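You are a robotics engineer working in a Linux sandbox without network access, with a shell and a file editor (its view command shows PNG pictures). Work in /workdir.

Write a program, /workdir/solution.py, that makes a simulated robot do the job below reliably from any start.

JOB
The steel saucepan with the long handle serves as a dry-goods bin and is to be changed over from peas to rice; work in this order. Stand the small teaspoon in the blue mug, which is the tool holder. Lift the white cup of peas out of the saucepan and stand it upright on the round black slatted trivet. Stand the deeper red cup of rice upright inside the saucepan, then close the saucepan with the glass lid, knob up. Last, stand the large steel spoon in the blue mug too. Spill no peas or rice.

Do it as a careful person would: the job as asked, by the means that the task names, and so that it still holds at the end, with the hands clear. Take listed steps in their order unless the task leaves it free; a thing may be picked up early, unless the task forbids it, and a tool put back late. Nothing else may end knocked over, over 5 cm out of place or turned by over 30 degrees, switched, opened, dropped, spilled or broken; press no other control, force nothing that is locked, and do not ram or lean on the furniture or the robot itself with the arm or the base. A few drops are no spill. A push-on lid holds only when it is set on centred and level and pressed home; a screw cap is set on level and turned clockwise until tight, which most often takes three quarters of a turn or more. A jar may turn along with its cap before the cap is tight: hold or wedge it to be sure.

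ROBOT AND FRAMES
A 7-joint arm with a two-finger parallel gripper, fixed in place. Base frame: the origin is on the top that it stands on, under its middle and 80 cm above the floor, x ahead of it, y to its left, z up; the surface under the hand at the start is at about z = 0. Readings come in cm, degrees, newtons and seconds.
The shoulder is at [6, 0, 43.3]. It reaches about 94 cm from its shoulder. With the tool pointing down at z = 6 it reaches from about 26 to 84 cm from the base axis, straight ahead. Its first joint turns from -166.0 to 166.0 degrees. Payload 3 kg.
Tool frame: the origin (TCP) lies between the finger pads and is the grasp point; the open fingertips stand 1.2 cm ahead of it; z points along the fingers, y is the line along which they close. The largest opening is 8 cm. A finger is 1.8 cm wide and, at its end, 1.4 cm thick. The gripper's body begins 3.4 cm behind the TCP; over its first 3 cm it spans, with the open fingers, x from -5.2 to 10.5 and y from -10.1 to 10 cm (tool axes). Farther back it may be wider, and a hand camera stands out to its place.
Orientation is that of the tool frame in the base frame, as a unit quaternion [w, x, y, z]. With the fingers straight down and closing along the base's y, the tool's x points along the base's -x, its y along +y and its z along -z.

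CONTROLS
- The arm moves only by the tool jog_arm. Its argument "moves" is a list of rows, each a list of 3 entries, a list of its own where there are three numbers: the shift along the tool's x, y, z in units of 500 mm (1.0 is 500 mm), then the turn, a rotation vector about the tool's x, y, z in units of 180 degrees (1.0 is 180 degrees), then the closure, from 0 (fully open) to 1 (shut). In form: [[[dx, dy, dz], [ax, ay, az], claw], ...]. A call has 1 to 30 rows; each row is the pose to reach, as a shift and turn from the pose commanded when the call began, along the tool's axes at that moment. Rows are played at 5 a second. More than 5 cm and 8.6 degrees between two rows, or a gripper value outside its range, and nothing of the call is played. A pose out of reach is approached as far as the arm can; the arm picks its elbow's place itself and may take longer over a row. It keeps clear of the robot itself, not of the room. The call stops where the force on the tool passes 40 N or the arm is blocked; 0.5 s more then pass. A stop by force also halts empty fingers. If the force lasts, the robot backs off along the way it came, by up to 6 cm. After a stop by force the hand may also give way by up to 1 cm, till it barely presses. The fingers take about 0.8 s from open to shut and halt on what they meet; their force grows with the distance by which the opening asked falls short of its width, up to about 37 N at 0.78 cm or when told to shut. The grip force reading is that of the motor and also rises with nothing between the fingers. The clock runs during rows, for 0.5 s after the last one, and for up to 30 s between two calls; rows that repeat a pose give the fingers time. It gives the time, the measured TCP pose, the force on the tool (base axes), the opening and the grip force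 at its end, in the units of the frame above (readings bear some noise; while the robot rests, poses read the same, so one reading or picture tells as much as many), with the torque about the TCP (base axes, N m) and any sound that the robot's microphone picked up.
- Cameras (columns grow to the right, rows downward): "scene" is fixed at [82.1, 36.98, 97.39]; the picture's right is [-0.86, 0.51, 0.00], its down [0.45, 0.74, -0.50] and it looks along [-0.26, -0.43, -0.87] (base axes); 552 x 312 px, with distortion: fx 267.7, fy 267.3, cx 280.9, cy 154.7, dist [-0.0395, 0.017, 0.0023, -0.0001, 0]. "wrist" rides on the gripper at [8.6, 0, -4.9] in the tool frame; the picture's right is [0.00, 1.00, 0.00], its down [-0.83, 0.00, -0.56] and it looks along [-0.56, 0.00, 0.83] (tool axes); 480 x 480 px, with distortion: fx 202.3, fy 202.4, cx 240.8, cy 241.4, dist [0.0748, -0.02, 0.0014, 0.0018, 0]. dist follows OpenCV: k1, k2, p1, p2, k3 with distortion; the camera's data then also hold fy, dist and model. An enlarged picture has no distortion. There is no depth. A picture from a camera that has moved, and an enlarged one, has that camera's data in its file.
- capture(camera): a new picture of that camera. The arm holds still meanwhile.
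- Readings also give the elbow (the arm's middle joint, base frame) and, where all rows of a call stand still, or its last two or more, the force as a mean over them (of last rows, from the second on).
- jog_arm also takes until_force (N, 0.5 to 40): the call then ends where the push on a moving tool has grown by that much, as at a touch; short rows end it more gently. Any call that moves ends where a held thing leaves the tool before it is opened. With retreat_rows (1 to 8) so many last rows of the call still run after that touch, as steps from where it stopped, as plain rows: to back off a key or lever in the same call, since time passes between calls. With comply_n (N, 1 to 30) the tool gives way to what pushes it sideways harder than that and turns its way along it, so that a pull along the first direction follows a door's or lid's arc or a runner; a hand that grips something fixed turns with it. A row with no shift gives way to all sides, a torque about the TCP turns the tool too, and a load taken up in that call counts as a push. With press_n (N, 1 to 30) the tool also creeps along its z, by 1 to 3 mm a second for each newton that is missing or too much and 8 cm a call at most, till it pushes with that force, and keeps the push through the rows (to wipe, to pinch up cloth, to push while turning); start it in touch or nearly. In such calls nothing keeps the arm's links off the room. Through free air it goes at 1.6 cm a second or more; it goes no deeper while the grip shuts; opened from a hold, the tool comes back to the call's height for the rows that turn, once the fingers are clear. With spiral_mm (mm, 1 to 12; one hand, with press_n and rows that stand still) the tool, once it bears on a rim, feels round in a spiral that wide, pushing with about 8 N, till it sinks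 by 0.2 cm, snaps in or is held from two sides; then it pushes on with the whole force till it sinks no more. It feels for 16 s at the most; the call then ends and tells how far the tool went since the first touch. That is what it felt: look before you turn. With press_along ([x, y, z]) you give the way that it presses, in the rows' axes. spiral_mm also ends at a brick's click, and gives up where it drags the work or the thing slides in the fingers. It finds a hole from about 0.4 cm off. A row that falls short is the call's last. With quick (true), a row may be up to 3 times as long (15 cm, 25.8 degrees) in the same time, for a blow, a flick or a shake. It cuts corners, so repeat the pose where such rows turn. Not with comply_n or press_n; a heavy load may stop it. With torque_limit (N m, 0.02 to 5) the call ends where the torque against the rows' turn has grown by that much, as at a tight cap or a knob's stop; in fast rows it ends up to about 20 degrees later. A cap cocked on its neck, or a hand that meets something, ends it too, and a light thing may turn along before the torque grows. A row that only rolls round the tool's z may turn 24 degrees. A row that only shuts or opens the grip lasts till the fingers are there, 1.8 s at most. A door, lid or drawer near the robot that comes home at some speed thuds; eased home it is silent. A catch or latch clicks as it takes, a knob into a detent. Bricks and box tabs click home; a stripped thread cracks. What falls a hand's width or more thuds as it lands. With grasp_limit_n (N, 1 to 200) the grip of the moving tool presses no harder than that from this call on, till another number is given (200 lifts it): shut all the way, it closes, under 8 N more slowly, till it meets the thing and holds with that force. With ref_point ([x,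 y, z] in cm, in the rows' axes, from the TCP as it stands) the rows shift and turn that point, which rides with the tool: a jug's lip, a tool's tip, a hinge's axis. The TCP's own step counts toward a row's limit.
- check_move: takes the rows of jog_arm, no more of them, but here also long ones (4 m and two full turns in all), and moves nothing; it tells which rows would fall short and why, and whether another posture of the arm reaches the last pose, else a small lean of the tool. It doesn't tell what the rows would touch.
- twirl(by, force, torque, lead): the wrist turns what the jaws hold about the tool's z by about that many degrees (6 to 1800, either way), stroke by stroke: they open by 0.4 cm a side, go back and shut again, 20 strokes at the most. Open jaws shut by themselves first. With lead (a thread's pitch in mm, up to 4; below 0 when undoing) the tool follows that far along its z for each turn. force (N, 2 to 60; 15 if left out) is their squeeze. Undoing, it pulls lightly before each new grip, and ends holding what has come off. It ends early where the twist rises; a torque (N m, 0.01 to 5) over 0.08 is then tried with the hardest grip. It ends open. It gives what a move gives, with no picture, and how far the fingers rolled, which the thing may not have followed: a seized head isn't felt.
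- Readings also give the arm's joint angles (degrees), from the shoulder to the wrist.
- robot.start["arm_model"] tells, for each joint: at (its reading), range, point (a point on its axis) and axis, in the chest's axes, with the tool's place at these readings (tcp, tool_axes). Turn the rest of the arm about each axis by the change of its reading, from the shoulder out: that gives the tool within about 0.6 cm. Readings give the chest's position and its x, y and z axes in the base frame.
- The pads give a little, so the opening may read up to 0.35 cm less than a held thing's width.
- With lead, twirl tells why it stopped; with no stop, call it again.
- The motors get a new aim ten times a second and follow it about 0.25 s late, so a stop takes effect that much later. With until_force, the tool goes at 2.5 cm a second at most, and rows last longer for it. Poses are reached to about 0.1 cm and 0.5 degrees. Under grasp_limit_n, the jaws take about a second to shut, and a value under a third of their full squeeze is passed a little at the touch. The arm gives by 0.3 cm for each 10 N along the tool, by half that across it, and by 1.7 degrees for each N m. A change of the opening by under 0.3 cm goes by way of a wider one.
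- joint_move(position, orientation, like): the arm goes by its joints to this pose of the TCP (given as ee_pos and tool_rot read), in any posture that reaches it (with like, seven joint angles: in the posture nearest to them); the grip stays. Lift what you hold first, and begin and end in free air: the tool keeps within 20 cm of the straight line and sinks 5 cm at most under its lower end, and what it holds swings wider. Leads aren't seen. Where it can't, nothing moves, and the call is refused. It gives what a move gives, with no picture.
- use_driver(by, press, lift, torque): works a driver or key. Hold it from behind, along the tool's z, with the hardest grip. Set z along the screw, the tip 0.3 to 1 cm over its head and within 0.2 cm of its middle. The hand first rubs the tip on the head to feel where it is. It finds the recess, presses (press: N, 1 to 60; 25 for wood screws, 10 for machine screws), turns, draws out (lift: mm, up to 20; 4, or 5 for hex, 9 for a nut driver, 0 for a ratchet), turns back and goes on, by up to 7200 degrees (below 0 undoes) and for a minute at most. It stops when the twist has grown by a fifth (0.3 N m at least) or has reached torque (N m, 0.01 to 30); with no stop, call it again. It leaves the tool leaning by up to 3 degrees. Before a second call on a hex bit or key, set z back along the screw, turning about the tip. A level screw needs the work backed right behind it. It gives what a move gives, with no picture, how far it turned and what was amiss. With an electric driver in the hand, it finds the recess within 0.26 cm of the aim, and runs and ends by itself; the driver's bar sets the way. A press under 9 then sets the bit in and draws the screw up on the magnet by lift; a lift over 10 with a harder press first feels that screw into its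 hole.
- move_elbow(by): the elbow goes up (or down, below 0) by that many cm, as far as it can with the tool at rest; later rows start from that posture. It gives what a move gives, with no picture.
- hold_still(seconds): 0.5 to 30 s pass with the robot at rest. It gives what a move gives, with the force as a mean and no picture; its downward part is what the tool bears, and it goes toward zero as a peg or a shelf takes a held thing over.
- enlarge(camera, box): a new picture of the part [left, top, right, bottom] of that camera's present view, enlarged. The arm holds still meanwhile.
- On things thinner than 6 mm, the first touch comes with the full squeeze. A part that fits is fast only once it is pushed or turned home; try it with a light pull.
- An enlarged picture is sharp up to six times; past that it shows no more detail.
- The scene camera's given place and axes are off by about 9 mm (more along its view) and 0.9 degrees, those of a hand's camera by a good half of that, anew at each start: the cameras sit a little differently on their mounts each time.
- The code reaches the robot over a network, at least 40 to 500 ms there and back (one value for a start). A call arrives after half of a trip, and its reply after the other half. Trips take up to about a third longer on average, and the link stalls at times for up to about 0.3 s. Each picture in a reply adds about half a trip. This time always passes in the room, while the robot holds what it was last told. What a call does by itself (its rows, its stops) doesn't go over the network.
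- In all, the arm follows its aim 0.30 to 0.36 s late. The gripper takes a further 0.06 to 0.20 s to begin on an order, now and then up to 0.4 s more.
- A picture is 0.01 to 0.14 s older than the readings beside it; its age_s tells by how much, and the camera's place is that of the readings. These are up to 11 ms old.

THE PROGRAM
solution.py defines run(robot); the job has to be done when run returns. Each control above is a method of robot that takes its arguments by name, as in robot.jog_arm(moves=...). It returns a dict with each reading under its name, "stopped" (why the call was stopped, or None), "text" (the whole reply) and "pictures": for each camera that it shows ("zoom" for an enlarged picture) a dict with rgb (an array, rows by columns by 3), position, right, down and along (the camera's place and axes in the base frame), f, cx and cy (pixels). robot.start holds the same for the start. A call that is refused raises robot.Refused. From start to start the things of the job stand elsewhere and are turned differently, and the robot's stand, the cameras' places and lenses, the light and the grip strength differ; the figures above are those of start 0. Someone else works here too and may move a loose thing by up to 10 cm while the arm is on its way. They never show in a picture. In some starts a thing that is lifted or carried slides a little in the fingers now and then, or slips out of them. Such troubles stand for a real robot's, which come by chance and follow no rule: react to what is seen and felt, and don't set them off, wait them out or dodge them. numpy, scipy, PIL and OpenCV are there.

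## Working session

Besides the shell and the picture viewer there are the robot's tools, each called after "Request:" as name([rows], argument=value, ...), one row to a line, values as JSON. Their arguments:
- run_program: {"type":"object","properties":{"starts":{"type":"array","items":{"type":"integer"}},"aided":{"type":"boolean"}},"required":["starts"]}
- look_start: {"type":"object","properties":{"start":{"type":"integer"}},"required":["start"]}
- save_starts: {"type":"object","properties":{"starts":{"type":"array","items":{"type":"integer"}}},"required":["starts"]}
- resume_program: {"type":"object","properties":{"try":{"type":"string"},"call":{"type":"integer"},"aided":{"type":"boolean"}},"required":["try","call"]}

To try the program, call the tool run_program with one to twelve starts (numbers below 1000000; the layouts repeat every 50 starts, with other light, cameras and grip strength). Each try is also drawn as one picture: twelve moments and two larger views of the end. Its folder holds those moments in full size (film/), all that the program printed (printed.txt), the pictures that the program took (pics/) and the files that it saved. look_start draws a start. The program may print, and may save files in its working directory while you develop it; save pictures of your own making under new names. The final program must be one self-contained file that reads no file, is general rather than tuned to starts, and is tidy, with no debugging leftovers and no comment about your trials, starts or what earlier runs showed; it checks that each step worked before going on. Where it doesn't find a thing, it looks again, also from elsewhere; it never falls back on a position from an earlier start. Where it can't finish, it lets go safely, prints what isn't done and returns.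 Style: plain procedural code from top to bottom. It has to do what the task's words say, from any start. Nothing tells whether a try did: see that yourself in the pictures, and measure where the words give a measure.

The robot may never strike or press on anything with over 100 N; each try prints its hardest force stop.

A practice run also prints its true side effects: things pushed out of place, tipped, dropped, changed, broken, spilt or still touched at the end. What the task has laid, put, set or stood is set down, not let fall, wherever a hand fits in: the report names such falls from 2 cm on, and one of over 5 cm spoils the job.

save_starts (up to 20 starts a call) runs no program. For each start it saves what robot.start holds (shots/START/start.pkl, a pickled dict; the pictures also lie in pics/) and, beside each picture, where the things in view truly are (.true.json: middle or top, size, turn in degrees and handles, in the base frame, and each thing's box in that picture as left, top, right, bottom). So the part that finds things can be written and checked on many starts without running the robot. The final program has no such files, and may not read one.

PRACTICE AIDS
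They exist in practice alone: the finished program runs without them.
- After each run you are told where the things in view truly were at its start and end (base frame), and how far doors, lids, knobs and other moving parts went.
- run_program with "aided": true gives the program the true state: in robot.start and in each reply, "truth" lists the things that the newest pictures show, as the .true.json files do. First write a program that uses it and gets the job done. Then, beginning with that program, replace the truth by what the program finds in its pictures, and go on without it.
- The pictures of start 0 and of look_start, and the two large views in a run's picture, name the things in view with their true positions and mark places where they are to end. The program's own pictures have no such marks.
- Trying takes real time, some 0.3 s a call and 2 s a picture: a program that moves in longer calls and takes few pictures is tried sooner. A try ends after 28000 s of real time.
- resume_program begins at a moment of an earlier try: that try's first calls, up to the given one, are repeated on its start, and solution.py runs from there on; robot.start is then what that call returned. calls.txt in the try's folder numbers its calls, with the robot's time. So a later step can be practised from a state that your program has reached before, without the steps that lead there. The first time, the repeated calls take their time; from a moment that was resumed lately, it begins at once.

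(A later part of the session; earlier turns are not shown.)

```bash
cd /workdir; wc -l dev/parts/*.py; cat dev/build.sh; cat dev/ed.py
```

```text
  124 dev/parts/1_geometry.py
  164 dev/parts/2_vision.py
  225 dev/parts/3_arm.py
  185 dev/parts/4_find.py
  399 dev/parts/5_skills.py
  145 dev/parts/6_walk.py
   79 dev/parts/7_run.py
 1321 total
#!/bin/bash
cd /workdir; cat dev/parts/*.py "$@" > solution.py; python3 -m py_compile solution.py && wc -l solution.py
G,V,A,F,S,W,R=['/workdir/dev/parts/'+n for n in ('1_geometry.py','2_vision.py','3_arm.py','4_find.py','5_skills.py','6_walk.py','7_run.py')]
def sub(p, a, b):
    s=open(p).read(); assert s.count(a)==1, (p,s.count(a),a); open(p,'w').write(s.replace(a,b))
def fn(p, name, text):
    """replace a top-level function"""
    import re
    s=open(p).read(); m=re.search(r'^def %s\(.*?(?=^\n\n\S|\Z)'%name, s, re.S|re.M); assert m, name
    open(p,'w').write(s[:m.start()]+text.lstrip('\n')+s[m.end():])
```

```bash
cd /workdir; cat dev/parts/1_geometry.py dev/parts/2_vision.py
```

```text
"""Change a saucepan over from peas to rice.

Lengths are in cm, angles in degrees, forces in N. A tool pose is [x, y, z, yaw, lean, roll]: the tool points down
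with its camera opposite to the bearing of the yaw; the lean swings its fingers towards that bearing, the roll to
the left of it. The spot of a thing is [x, y, z of its foot, yaw].
"""
from itertools import product
from types import SimpleNamespace

import cv2
import numpy as np
from scipy.optimize import least_squares
from scipy.spatial.transform import Rotation


class Trouble(Exception):
    """A step of the job could not be done."""


# ---------------------------------------------------------------- geometry

DOWN = np.diag([-1.0, 1.0, -1.0])
UP = np.array([0.0, 0.0, 1.0])


def unit(angle):
    """The level unit vector(s) of that bearing."""
    angle = np.radians(angle)
    return np.stack([np.cos(angle), np.sin(angle), np.zeros_like(angle)], -1)


def bearing(vector):
    return np.degrees(np.arctan2(vector[..., 1], vector[..., 0]))


def span(vector):
    """The level length of the vector(s)."""
    return np.hypot(vector[..., 0], vector[..., 1])


def wrap(angle):
    return (angle + 180.0) % 360.0 - 180.0


def turning(axis, angle):
    return Rotation.from_rotvec(np.multiply(axis, angle), degrees=True).as_matrix()


def pose(place, yaw, lean=0.0, roll=0.0):
    return np.array([*place[:3], yaw, lean, roll], float)


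def shifted(tool, shift):
    return tool + np.r_[shift, 0.0, 0.0, 0.0]


def axes(tool):
    """The tool's x, y and z axes as the columns of a matrix."""
    return turning(UP, tool[3]) @ turning([tool[5], -tool[4], 0.0], 1.0) @ DOWN


def pose_with_axes(place, frame, yaw_near):
    toward, tilt = bearing(frame[:, 2]), np.degrees(np.arccos(np.clip(-frame[2, 2], -1, 1)))
    yaw = bearing(turning(unit(toward + 90), tilt) @ frame @ DOWN[0])
    return pose(place, yaw_near + wrap(yaw - yaw_near), *tilt * unit(toward - yaw)[:2])


def placed(points, spots):
    """Points of a thing in the base frame, for one spot or for each of several."""
    spots = np.asarray(spots, float)[..., None, :]
    ahead, left = unit(spots[..., 3]), unit(spots[..., 3] + 90)
    return spots[..., :3] + points[:, :1] * ahead + points[:, 1:2] * left + points[:, 2:] * UP


def ring(radius, height, count=72):
    return radius * unit(np.linspace(0, 360, count + 1)) + height * UP


def subdivided(points, parts):
    steps = np.linspace(0, len(points) - 1, parts * (len(points) - 1) + 1)
    return np.stack([np.interp(steps, np.arange(len(points)), column) for column in np.transpose(points)], -1)


# ---------------------------------------------------------------- the things of the job

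SPOON_SIDE = np.array([(-9.5, 0, 0.2), (-9.4, 0.4, 0.2), (-9, 0.62, 0.2), (-7.5, 0.63, 0.15), (-6, 0.62, 0.3),
                       (-4, 0.56, 0.6), (-2, 0.47, 0.95), (0, 0.38, 1.35), (2, 0.34, 1.6), (3.3, 0.45, 1.45),
                       (4, 1.35, 1.4), (5, 1.87, 1.4), (6.2, 2.02, 1.4), (7.5, 1.8, 1.38), (8.6, 1.25, 1.35),
                       (9.3, 0.6, 1.35), (9.47, 0, 1.35)])
SPOON_EDGE = subdivided(np.vstack([SPOON_SIDE, SPOON_SIDE[-2::-1] * [1, -1, 1]]), 3)
SPOON_SCALE = {"large spoon": 1.0, "teaspoon": 0.74}
FACE_DOWN = 1.86    # the height of the large spoon's foot when it has fallen on its face
TURNED_OVER = np.array([(1, 0, -0.06), (0, -1, 0), (0, 0, -1)])
OUTLINES = {
    "pea cup": [ring(4.85, 7.4)],
    "rice cup": [ring(4.55, 8.5)],
    "mug": [ring(3.95, 9.5)],
    "saucepan": [ring(8.95, 9.2)],
    "lid": [ring(9.05, 1.0), ring(7.85, 1.0)],
    "trivet": [ring(8.95, 1.6), ring(8.2, 1.7)],
    "large spoon": [SPOON_EDGE],
    "teaspoon": [SPOON_EDGE * SPOON_SCALE["teaspoon"]],
}
MUG_HANDLE = np.array([(5.6, 0, 7.9), (6.6, 0, 7.3), (7.2, 0, 6.2), (7.2, 0, 5), (6.6, 0, 3.8)])
COLOUR_CHANNEL = {"rice cup": 0, "pea cup": 1, "mug": 2}

# The room that each thing takes, as upright cylinders: x, y, top, radius.
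SPOON_BULK = np.array([(-8.8, 0, 0.3, 0.7), (-7, 0, 0.3, 0.7), (-5, 0, 0.5, 0.7), (-3, 0, 0.9, 0.7), (-1, 0, 1.3, 0.7),
                       (1, 0, 1.6, 0.7), (3, 0, 1.8, 0.7), (5.5, 0, 1.5, 2), (7.5, 0, 1.5, 2)])
BULK = {
    "pea cup": np.array([(0, 0, 7.5, 4.8)]),
    "rice cup": np.array([(0, 0, 8.5, 4.5)]),
    "mug": np.array([(0, 0, 9.5, 4), (5.8, 0, 8.6, 2.4)]),
    "saucepan": np.array([(0, 0, 9.3, 9)]),
    "lid": np.array([(0, 0, 1.4, 9), (0, 0, 2.1, 7), (0, 0, 2.7, 5.5), (0, 0, 3.1, 4), (0, 0, 5.8, 2)]),
    "trivet": np.array([(0, 0, 1.8, 9)]),
    "large spoon": SPOON_BULK,
    "teaspoon": SPOON_BULK * SPOON_SCALE["teaspoon"],
}
PAN_FLOOR, TRIVET_TOP, LID_SEAT, MUG_FLOOR = 0.5, 1.8, 9.1, 0.7
CUP_WALLS = {"pea cup": (4.5, 6.9, 8.0), "rice cup": (4.2, 7.5, 6.5)}    # radius, height and slope where it is pinched
KNOB_HEIGHT = 5.0
GRIP_WIDTHS = {"pea cup": (0.06, 1.2), "rice cup": (0.06, 1.2), "lid": (1.5, 4.6),
               "large spoon": (0.45, 1.7), "teaspoon": (0.45, 1.3)}


# ---------------------------------------------------------------- vision

CELL = 0.25


def mounted(view, mount):
    """Set the view's camera to its given place and axes, corrected by the mount's shift and turn."""
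    given = np.stack([view.given["right"], view.given["down"], view.given["along"]], 1)
    view.place = view.given["position"] + given @ mount[:3]
    view.axes = given @ turning(mount[3:], 1.0)
    return view


def read_view(picture, mount):
    """A picture with its edges (strength, at twice the angle of the normal) and its red, green and blue parts."""
    rgb = cv2.GaussianBlur(picture["rgb"].astype(np.float32), (0, 0), 0.7)
    tone = 2 * np.sqrt(rgb + 4)
    slope = cv2.Sobel(tone, -1, 1, 0) + 1j * cv2.Sobel(tone, -1, 0, 1)
    size = np.sqrt(np.mean(abs(slope) ** 2, 2)) + 1e-6
    edges = np.mean(slope ** 2, 2) / (size * (size + 6))
    others = np.maximum(np.roll(rgb, 1, 2), np.roll(rgb, 2, 2))
    colours = rgb > np.float32([1.7, 1.2, 1.4]) * others + 4
    layers = np.dstack([edges.real, edges.imag, np.ones_like(size)]).astype(np.float32)
    layers[440:] = 0    # the gripper's own body
    return mounted(SimpleNamespace(given=picture, layers=layers, colours=colours.astype(np.float32)), mount)


def pixels(view, points):
    """Where points show in the picture, as column + i * row."""
    seen = (points - view.place) @ view.axes
    x, y = (np.clip(seen[..., k] / np.maximum(seen[..., 2], 1e-3), -1.4, 1.4) for k in (0, 1))
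    lens = view.given
    k1, k2, p1, p2, k3 = lens["dist"]
    r = x * x + y * y
    swell = 1 + r * (k1 + r * (k2 + r * k3))
    return (lens["cx"] + lens["f"] * (x * swell + 2 * p1 * x * y + p2 * (r + 2 * x * x))
            + 1j * (lens["cy"] + lens["fy"] * (y * swell + 2 * p2 * x * y + p1 * (r + 2 * y * y))))


def blank_out(view, image, points):
    """Clear the part of one of a view's images that a body with these corners covers."""
    at = pixels(view, points)
    cv2.fillConvexPoly(image, cv2.convexHull(np.int32([at.real, at.imag]).T.copy()), 0)
    return image


def sample(image, at):
    return cv2.remap(image, at.real.astype(np.float32), at.imag.astype(np.float32), cv2.INTER_LINEAR)


def agreement(views, curves):
    """How well curves (each: trials x points x 3) run along the pictures' edges, from -1 to 1 for each trial."""
    total = count = full = 0
    for view, curve in product(views, curves):
        at = pixels(view, curve)
        found = sample(view.layers, (at[:, 1:] + at[:, :-1]) / 2)
        normal = -np.exp(2j * np.angle(np.diff(at)))
        total = total + np.sum(found[..., 0] * normal.real + found[..., 1] * normal.imag, 1)
        count = count + np.sum(found[..., 2], 1)
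        full += at.shape[1]
    return total / np.maximum(count, 0.6 * full)


def climb(views, curves_of, start, steps, first=3):
    """The parameters near start whose curves agree best with the views, and that agreement."""
    best = np.array(start, float)
    for scale, count in ((1, first), (0.5, 2), (0.25, 2), (0.12, 2)):
        offsets = product(*[np.arange(-count, count + 1) * step * scale if step else [0] for step in steps])
        trials = best + np.array(list(offsets))
        scores = agreement(views, curves_of(trials))
        best = trials[scores.argmax()]
    return best, scores.max()


def outlines(name, foot):
    return [curve @ TURNED_OVER if name in SPOON_SCALE and foot else curve for curve in OUTLINES[name]]


def refine(views, name, spot, first=3):
    steps = (0.2, 0.2, 0, 1.5 if name in SPOON_SCALE else 0)
    return climb(views, lambda spots: [placed(curve, spots) for curve in outlines(name, spot[2])], spot, steps, first)


def level_grid(centre, half, height):
    ticks = np.arange(-round(half / CELL), round(half / CELL) + 1) * CELL
    return np.stack(np.broadcast_arrays(centre[0] + ticks, centre[1] + ticks[:, None], height), -1)


def edges_from_above(views, grid):
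    """The edges of all views, laid onto a level grid."""
    total = count = 0
    for view in views:
        at = pixels(view, grid)
        found = sample(view.layers, at)
        normal = np.sqrt(found[..., 0] + 1j * found[..., 1])
        per_y, per_x = np.gradient(at)
        level = np.arctan2((normal.conj() * per_y).real, (normal.conj() * per_x).real)
        total = total + abs(normal) ** 2 * np.exp(2j * level)
        count = count + found[..., 2]
    field = total / np.maximum(count, 0.6 * len(views))
    return cv2.GaussianBlur(np.dstack([field.real, field.imag]).astype(np.float32), (0, 0), 0.7)


def colour_share(views, name, grid):
    """How much of the thing's colour the views show around each cell of the grid."""
    share = np.mean([sample(view.colours, pixels(view, grid))[..., COLOUR_CHANNEL[name]] for view in views], 0)
    return cv2.GaussianBlur(share, (0, 0), 4 / CELL)


def search(views, name, around, half, taken=()):
    """The best spot for a thing within half of a spot, and its agreement; taken lists (place, radius) to leave out."""
    curves = outlines(name, around[2])
    rim = int(span(curves[0]).max() / CELL) + 2
    grid = level_grid(around, half + rim * CELL, around[2] + curves[0][:, 2].mean())
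    field = edges_from_above(views, grid)
    for place, radius in taken:
        field[span(grid - place[:3]) < radius] = 0
    grid = grid[rim:-rim, rim:-rim]
    scores, yaws = np.full(grid.shape[:2], -1, np.float32), np.zeros(grid.shape[:2])
    for yaw in range(0, 360, 4) if name in SPOON_SCALE else [around[3]]:
        stencil = np.zeros((2 * rim + 1, 2 * rim + 1, 2), np.float32)
        for curve in curves:
            curve = placed(curve, [0, 0, 0, yaw])
            column, row = np.rint((curve[1:, :2] + curve[:-1, :2]).T / 2 / CELL).astype(int) + rim
            np.add.at(stencil, (row, column), -unit(2 * bearing(np.diff(curve, axis=0)))[:, :2] / len(curve))
        match = cv2.matchTemplate(field, stencil, cv2.TM_CCORR) / len(curves)
        yaws[match > scores] = yaw
        scores = np.maximum(scores, match)
    if name in COLOUR_CHANNEL:
        scores *= np.minimum(1, colour_share(views, name, grid - 4 * UP) / 0.1)
    fits = []
    for _ in range(4):
        cell = np.unravel_index(scores.argmax(), scores.shape)
        if scores[cell] > 0.1 or not fits:
            fits.append(refine(views, name, [*grid[cell][:2], around[2], yaws[cell]]))
        scores[span(grid - grid[cell]) < 1.5] = -1
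    return max(fits, key=lambda fit: fit[1])


def calibrate(views, spots, mount, first):
    """The mount of the hand camera with which all views see the round things at the same spots."""
    sightings = []
    for view, (index, name) in product(views, enumerate(spots)):
        spot, score = refine([view], name, spots[name], first)
        if score > 0.45:
            height = spot[2] + OUTLINES[name][0][0, 2]
            sightings.append((view, index, height, pixels(view, np.r_[spot[:2], height])))

    def misses(guess):
        for view in views:
            mounted(view, guess[:6])
        centres = guess[6:].reshape(-1, 2)
        off = np.array([pixels(view, np.r_[centres[k], height]) - at for view, k, height, at in sightings])
        return np.r_[off.real, off.imag, 0.3 * guess[:6]]

    guess = np.r_[mount, np.ravel([spot[:2] for spot in spots.values()])]
    for tolerance in (2.0, 0.5):
        guess = least_squares(misses, guess, loss="cauchy", f_scale=tolerance).x
    misses(guess)
    for spot, centre in zip(spots.values(), guess[6:].reshape(-1, 2)):
        spot[:2] = centre
    return guess[:6]
```

```bash
cd /workdir; cat dev/parts/3_arm.py dev/parts/4_find.py
```

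```text
# ---------------------------------------------------------------- the arm and the room it needs

SHOULDER = np.array([6.0, 0.0, 43.3])
ARM_LENGTH, HAND_LENGTH, WRIST_OFFSET, SIDE_PIECE = 71.9, 20.7, 8.8, 8.5
FINGERTIP, HALF_PAD = 1.2, 0.9
FULL_GRIP = 200
GENTLY = dict(step=1.2, turn=4)    # the pace for a filled cup
BASE_PLATE = np.array([(-20, -13, 0), (14.8, 21.7, 10.2)])    # two corners of the robot's own mounting plate

# The hand as balls in the tool frame: x, y, z, radius.
HAND = np.array([(x, y, -3.4, 0) for x in np.linspace(-3.1, 3.1, 5) for y in np.linspace(-10.1, 10.1, 9)]
                + [(x, y, -9.3, 1.2) for x in (-3.1, 3.1) for y in np.linspace(-10.1, 10.1, 9)]
                + [(x, y, z, 0) for x in (-5.2, 7, 10.5) for y in (-4, 0, 4) for z in (-3.4, -9)]
                + [(0, 0, z, 5.5) for z in (-13, -18, -24)])


def outward(place):
    return bearing(place[:3] - SHOULDER)


def distance(place):
    return span(place[:3] - SHOULDER)


def wrist_yaw(yaw, place):
    """The same yaw, counted from the middle of the range that the wrist has at that place."""
    return outward(place) + 45 + wrap(yaw - outward(place) - 45)


def wrist_places(tool, swivels):
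    """The wrist, and the side piece of the forearm beside it, when swivelled about the hand from nearest to the shoulder."""
    along = axes(tool)[:, 2]
    top = tool[:3] - HAND_LENGTH * along
    left = np.cross(SHOULDER - top, along)
    left = turning(np.outer(swivels, along), 1.0) @ left / np.linalg.norm(left)
    wrists = top + WRIST_OFFSET * np.cross(along, left)
    return wrists, wrists - SIDE_PIECE * left


def slack(tool):
    """How much farther the arm could stretch than a pose needs."""
    return ARM_LENGTH - np.linalg.norm(wrist_places(tool, [0])[0] - SHOULDER)


def in_reach(*poses, spare=0.4, wrist_turn=158):
    return all(slack(tool) > spare and abs(tool[3] - outward(tool) - 45) < wrist_turn for tool in poses)


def obstacles(job, without=()):
    """The cylinders of all things that stand or lie about."""
    rows = [np.c_[placed(BULK[name][:, :3], spot), BULK[name][:, 3]]
            for name, spot in job.spots.items() if name not in without and name != job.held]
    if job.in_mug and "mug" not in without:
        rows.append([[*job.spots["mug"][:2], 20 * SPOON_SCALE[job.in_mug[-1]], 5.5]])
    return np.vstack(rows)


def gap(balls, cylinders):
    beside = np.maximum(span(balls[:, None] - cylinders) - cylinders[:, 3], 0)
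    above = np.maximum(balls[:, None, 2] - cylinders[:, 2], 0)
    return np.min(np.hypot(beside, above) - balls[:, 3:])


def plate_gap(balls):
    return np.min(np.linalg.norm(balls[:, :3] - np.clip(balls[:, :3], *BASE_PLATE), axis=1) - balls[:, 3])


def free_room(balls, cylinders):
    """How near balls come to the cylinders, the counter or the robot's plate."""
    return min(gap(balls, cylinders), np.min(balls[:, 2] - balls[:, 3]), plate_gap(balls))


def carried(balls, tool):
    return np.c_[tool[:3] + balls[:, :3] @ axes(tool).T, balls[:, 3]]


def forearm(tool):
    """Wrist and forearm as balls, in every posture that the arm may choose for a pose."""
    wrists, sides = wrist_places(tool, np.arange(-100, 101, 20))
    stretch = np.linalg.norm(wrists - SHOULDER, axis=1)
    possible = stretch < max(ARM_LENGTH, stretch.min() + 0.8)
    ends = np.vstack([wrists[possible], sides[possible]])
    return np.c_[np.vstack([ends, ends + 0.15 * (SHOULDER - ends)]), np.full(2 * len(ends), 5.2)]


def clearance(job, poses, opening=0.0, touching=()):
    """How near hand, wrist and forearm come to anything at these poses. The fingers may meet what touching names."""
    everything, untouched = obstacles(job), obstacles(job, touching)
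    fingers = np.array([(0, side * (opening / 2 + out), z, 1) for side in (-1, 1) for out, z in ((0.6, 0.2), (1.4, -2.4))])
    least = np.inf
    for tool in poses:
        body = np.vstack([carried(HAND, tool), forearm(tool)])
        least = min(least, free_room(body, everything), gap(carried(fingers, tool), untouched))
    return least


def between(start, stops, step, turn):
    """Poses from start through the stops, no farther apart than step and turn."""
    path = []
    for stop in stops:
        change = stop - start
        count = max(np.linalg.norm(change[:3]) / step, (abs(change[3]) + np.hypot(*change[4:])) / turn, 0.5)
        path += list(np.linspace(start, stop, int(np.ceil(count - 1e-6)) + 1)[1:])
        start = stop
    return path


def as_rows(job, path):
    """Poses as rows of a call; the rotation vectors run on past half a turn without a jump."""
    frame, rows, last = axes(job.tool), [], np.zeros(3)
    for tool in path:
        turn = Rotation.from_matrix(frame.T @ axes(tool)).as_rotvec() / np.pi
        last = min(turn, turn * (1 - 2 / max(np.linalg.norm(turn), 1e-6)), key=lambda way: np.linalg.norm(way - last))
        rows.append([((tool[:3] - job.tool[:3]) @ frame / 50).tolist(), last.tolist(), 1 - job.opening / 8])
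    return rows


def note(job, reply, yaw_near):
    w, x, y, z = reply["tool_rot"]
    job.reply = reply
    job.tool = pose_with_axes(reply["ee_pos"], Rotation.from_quat([x, y, z, w]).as_matrix(), yaw_near)


def jog(job, *stops, step=3.8, turn=7.5, rest=1, **options):
    """Move through the poses; False if a force or the arm's reach ended the move."""
    path = list(stops) or [job.tool]
    while path:
        path = between(job.tool, path, step, turn)
        part, path = path[:20], path[20:]
        note(job, job.robot.jog_arm(moves=as_rows(job, part + part[-1:] * (0 if path else rest)), **options), part[-1][3])
        if job.held and not holds(job):
            lost, job.held = job.held, None
            raise Trouble(f"the {lost} slipped out of the fingers")
        if "left the tool" in str(job.reply["stopped"]):    # it is still there, and has only shifted
            path = part[1 + np.linalg.norm(part - job.tool, axis=1).argmin():] + path
        elif job.reply["stopped"] or "out of reach" in job.reply["text"]:
            return False
    return True


def go(job, *stops, **options):
    if not jog(job, *stops, **options):
        raise Trouble(f"the arm was held up ({job.reply['stopped'] or 'out of reach'})")


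def touch(job, stop, force, step=0.15):
    """Feel towards a pose; True if something was met on the way."""
    return not jog(job, stop, step=step, until_force=force) and bool(job.reply["stopped"])


def grip(job, force=FULL_GRIP):
    job.opening = 0.0
    jog(job, rest=3, grasp_limit_n=force)


def holds(job):
    least, most = GRIP_WIDTHS[job.held]
    return least < job.reply["grip_width"] < most and job.reply["finger_force"] > 0.45


def release(job, opening):
    job.held, job.load, job.opening = None, None, opening
    jog(job, rest=3, grasp_limit_n=FULL_GRIP)


def withdraw(job, shift):
    """Take the fingers out of a narrow place, then open them and rise."""
    jog(job, shifted(job.tool, shift), step=1)
    job.opening = 8.0
    jog(job, shifted(job.tool, 8 * UP))


def route(job, goal):
    """The lowest way up, across and down to a pose on which the hand and what it holds stay clear."""
    lowest = max(job.tool[2], goal[2])
    for height in np.arange(lowest, max(lowest, 40) + 1, 3):
        first, last = (shifted(tool, (height - tool[2]) * UP) for tool in (job.tool, goal))
        stops = [shifted(tool, min(0, slack(tool) - 1) * unit(outward(tool))) for tool in [first] + between(first, [last], 15, 30)]
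        across = stops[:1] + between(stops[0], stops[1:], 3, 12)
        least = clearance(job, across, 8)
        if job.held:
            least = min(least, free_room(np.vstack([carried(job.load, tool) for tool in across]), obstacles(job)))
        if least > 2:
            break
    return stops + [goal]


def arm_can(job, stops):
    """Ask the robot whether its joints allow the way through these poses."""
    reply = job.robot.check_move(moves=as_rows(job, between(job.tool, stops, 25, 40)[:30]))
    return "every row is in reach" in reply["text"]


def travel(job, goal):
    if np.linalg.norm(goal[:3] - job.tool[:3]) < 2 and np.abs(goal[3:] - job.tool[3:]).max() < 8:
        go(job, goal)
    else:
        go(job, *route(job, goal), **(GENTLY if job.held in CUP_WALLS else {}))
        note(job, job.robot.move_elbow(by=30), goal[3])


def straighten_arm(job):
    """Near its base the arm may fold up or wind its shoulder round; unwind it high over the counter."""
    joints = job.reply["joint angles"]
    if not job.held and (max(abs(joints[2]), abs(joints[4])) > 50 or joints[3] > 168):
        jog(job, shifted(job.tool, max(0, 40 - job.tool[2]) * UP + max(0, 42 - distance(job.tool)) * unit(outward(job.tool))))
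        home = pose(50 * unit(job.edge[3] - 90) + 42 * UP, job.edge[3] - 45)
        x, y, z, w = Rotation.from_matrix(axes(home)).as_quat().tolist()
        like = [job.edge[3] - 90, 10, 0, 110, 0, 60, -45]
        note(job, job.robot.joint_move(position=home[:3].tolist(), orientation=[w, x, y, z], like=like), home[3])


def choose(job, plans):
    """Of (cost, poses), the poses of the cheapest that the arm can travel to and follow; None if there is none."""
    for _, poses in sorted(plans, key=lambda plan: plan[0])[:25]:
        if arm_can(job, route(job, poses[0]) + poses[1:]):
            return poses
    return None


def effort(job, tool):
    """A cost for a pose: leaning the hand, and turning it from where it is."""
    return np.hypot(*tool[4:]) / 20 + abs(tool[3] - job.tool[3]) / 300


# ---------------------------------------------------------------- finding things

SEEN = 0.42     # the agreement from which a thing counts as found

# The heights at which the foot of each thing may be.
FEET = {"pea cup": (0, PAN_FLOOR, TRIVET_TOP), "rice cup": (0, PAN_FLOOR), "lid": (0, LID_SEAT), "mug": (0,), "trivet": (0,),
        "saucepan": (0,), **{name: (0, FACE_DOWN * scale) for name, scale in SPOON_SCALE.items()}}

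# Distance from the base, bearing, height, yaw and lean (camera up) of the poses that overlook the counter.
OVERLOOKS = [(58, 18, 42, -90, 12), (48, 15, 43, 0, 14), (50, -10, 43, 0, 14),
             (62, -8, 42, 90, 15), (52, 0, 42, 180, 25), (74, 8, 38, 180, 42)]


def snapshot(job):
    return read_view(job.robot.capture(camera="wrist")["pictures"]["wrist"], job.mount)


def look(job):
    """A view of the hand camera, without the parts that the fingers or a held cup hide."""
    view = snapshot(job)
    finger = np.array([(x, job.reply["grip_width"] / 2 + y, z, 0) for x in (-1.1, 1.1)
                       for y, z in ((-0.1, 1.3), (1.6, 1.3), (-0.1, -3), (3, -3))])
    for balls in [finger, finger * [1, -1, 1, 1]] + ([job.load] if job.held in CUP_WALLS else []):
        blank_out(view, view.layers, carried(balls, job.tool)[:, :3])
    return view


def overlook(job, heading, stations):
    views = []
    for radius, side, height, yaw, lean in stations:
        jog(job, pose(radius * unit(heading + side) + height * UP, heading + side + yaw, -lean))
        views.append(look(job))
    return views


def coloured_spot(views, name, around):
    grid = level_grid(around, 55, 4.5)
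    share = colour_share(views, name, grid)
    return np.r_[grid[np.unravel_index(share.argmax(), share.shape)][:2], 0, 0]


def taken_by_others(job, name):
    """The places where other things would mislead the search for this one."""
    alike = {"lid": ["trivet"], "trivet": ["lid"], "pea cup": ["rice cup", "mug"], "rice cup": ["mug"]}
    others = ["lid", "trivet", "saucepan", *SPOON_SCALE] if name in SPOON_SCALE else alike.get(name, [])
    return [(placed(cylinder[None, :3], job.spots[other])[0], cylinder[3] + 0.3)
            for other in others if other not in (name, job.held) and other in job.spots for cylinder in BULK[other]]


def counter_edge(views, spots):
    """The counter's front edge, which runs past the trivet and the lid: a point on it and the bearing across it."""
    middle = (spots["trivet"][:3] + spots["lid"][:3]) / 2
    across = bearing(spots["lid"] - spots["trivet"]) + 90
    if unit(across) @ (middle - spots["saucepan"][:3]) < 0:
        across += 180
    line = np.linspace([0, -35, 0], [0, 35, 0], 60)
    (offset, across), score = climb(
        views, lambda trials: [placed(line, np.c_[middle + trials[:, :1] * unit(trials[:, 1]), trials[:, 1]])],
        [14, across], (0.35, 0.6), 34)
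    return np.r_[middle + offset * unit(across), across], score


def handle_bearing(views, mug):
    """The way that the mug's handle points."""
    trials = np.array([[*mug[:3], yaw] for yaw in range(0, 360, 4)])
    body = placed(np.vstack([ring(4.4, 0), ring(4.4, 9.5)]), mug)
    blue = [sample(blank_out(view, view.colours.copy(), body), pixels(view, placed(MUG_HANDLE, trials))) for view in views]
    return trials[np.mean(blue, (0, 2))[:, COLOUR_CHANNEL["mug"]].argmax(), 3]


def depth(job, places):
    """How far places lie in from the counter's front edge."""
    return (job.edge[:3] - places[..., :3]) @ unit(job.edge[3])


def read_survey(job, views, middle):
    """Find all things and the hand camera's true mount; returns the names of what stayed doubtful."""
    job.spots = spots = {name: coloured_spot(views, name, middle) for name in COLOUR_CHANNEL}
    spots["saucepan"] = spots["pea cup"].copy()
    spots["pea cup"][2] = PAN_FLOOR
    job.mount = calibrate(views, spots, job.mount, 18)
    first = search(views, "trivet", middle, 60)[0]
    second = search(views, "trivet", middle, 60, [(first, 10)])[0]
    slats = [np.linalg.norm(edges_from_above(views, level_grid(spot, 5, TRIVET_TOP)).mean((0, 1))) for spot in (first, second)]
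    spots["trivet"], spots["lid"] = (first, second) if slats[0] > slats[1] else (second, first)
    job.mount = calibrate(views, spots, job.mount, 7)
    spots["mug"][3] = handle_bearing(views, spots["mug"])
    scores = {name: max(refine([view], name, spot)[1] for view in views) for name, spot in spots.items()}
    job.edge, scores["counter's edge"] = counter_edge(views, spots)
    for name in SPOON_SCALE:
        spots[name], scores[name] = search(views, name, middle, 42, taken_by_others(job, name))
    return [name for name, score in scores.items() if score < 0.9 * SEEN]


def survey(job):
    scene = job.robot.start["pictures"]["scene"]
    watched = scene["position"] - scene["along"] * scene["position"][2] / scene["along"][2]
    go(job, shifted(job.tool, (43 - job.tool[2]) * UP))
    views = overlook(job, bearing(watched) - 10, OVERLOOKS[1:2])
    job.heading = bearing(coloured_spot(views + [read_view(scene, np.zeros(6))], "pea cup", watched)) + 10
    for swing in (0, 14, -14):
        doubtful = read_survey(job, overlook(job, job.heading + swing, OVERLOOKS), np.r_[65 * unit(job.heading), 0])
        if not doubtful:
            return
    raise Trouble("not found: " + ", ".join(doubtful))


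def viewpoints(job, place, away):
    """Plans for poses that have a place in the middle of the picture, best from a side other than those in away."""
    plans = []
    for yaw, lean, far in product(range(-90, 181, 45), (-40, -20, 0, 20), (30, 40, 52)):
        tool = pose(place, outward(place) + yaw, lean)
        tool[:3] -= axes(tool) @ ([8.6, 0, -4.9] + far * np.array([-0.45, 0, 0.89]))
        if tool[2] > 20 and distance(tool) > 32 and depth(job, tool) < 42 and in_reach(tool, spare=2):
            near = sum(max(0, 25 - np.linalg.norm(tool[:3] - other[:3])) for other in away)
            plans.append((far / 10 + abs(lean + 25) / 25 + near / 4 + abs(tool[3] - job.tool[3]) / 300, [tool]))
    return plans


def sight(job, views, name, half, feet, least=SEEN):
    """Search the views for a thing with its foot at one of those heights, and note where it is."""
    around = job.spots[name]
    fits = [search(views, name, np.r_[around[:2], foot, around[3]], half, taken_by_others(job, name)) for foot in feet]
    spot, score = max(fits, key=lambda fit: fit[1])
    if score > least:
        job.spots[name] = spot
    return score > least


def locate(job, name):
    """Find a thing near where it was last seen; failing that, look from elsewhere and farther around."""
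    if not sight(job, [look(job)], name, 12, FEET[name] if name in SPOON_SCALE else job.spots[name][2:3]):
        look_around_for(job, name)


def look_around_for(job, name):
    stood, views = [job.tool], []
    for half in (20, 30, 45, 45):
        straighten_arm(job)
        poses = choose(job, viewpoints(job, job.spots[name][:3], stood))
        if poses:
            travel(job, poses[0])
            stood.append(job.tool)
            views.append(look(job))
            if sight(job, views[-1:], name, half, FEET[name]) or sight(job, views, name, half, FEET[name]):
                return
    raise Trouble(f"the {name} is not to be seen")


def review(job):
    """Look at all things again, since any of them may have been moved into the way."""
    travel(job, pose(50 * unit(job.heading) + 43 * UP, job.heading))
    views = overlook(job, job.heading, OVERLOOKS[1:])
    for name, spot in list(job.spots.items()):
        sight(job, views, name, 12, spot[2:3])
    job.spots["mug"][3] = handle_bearing(views, job.spots["mug"])


def check_unmoved(job, name):
    """A last look from close by, before the hand acts on where a thing was seen."""
    views, spot = [look(job)], job.spots[name]
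    found, score = search(views, name, spot, 11, taken_by_others(job, name))
    if span(found - spot) > 1 and score > max(SEEN, refine(views, name, spot)[1]) + 0.1:
        job.spots[name] = found
        raise Trouble(f"the {name} has moved")


def line_up(job, name, planner, *details):
    """Go to the first pose of a plan, look at the thing from there and plan anew, until the thing stays where it was seen."""
    for _ in range(4):
        poses, before = planner(job, *details), job.spots[name]
        if poses is None:
            look_around_for(job, name)
            break
        travel(job, poses[0])
        locate(job, name)
        change = job.spots[name] - before
        nudged = [(0, [shifted(tool, change[:3]) for tool in poses])] if np.all(abs(change) < (0.25, 0.25, 0.1, 1.5)) else []
        poses = span(change) < 1.5 and (planner(job, *details) or choose(job, nudged))
        if poses:
            travel(job, poses[0])
            return poses
    raise Trouble(f"the hand finds no way to the {name}")
```

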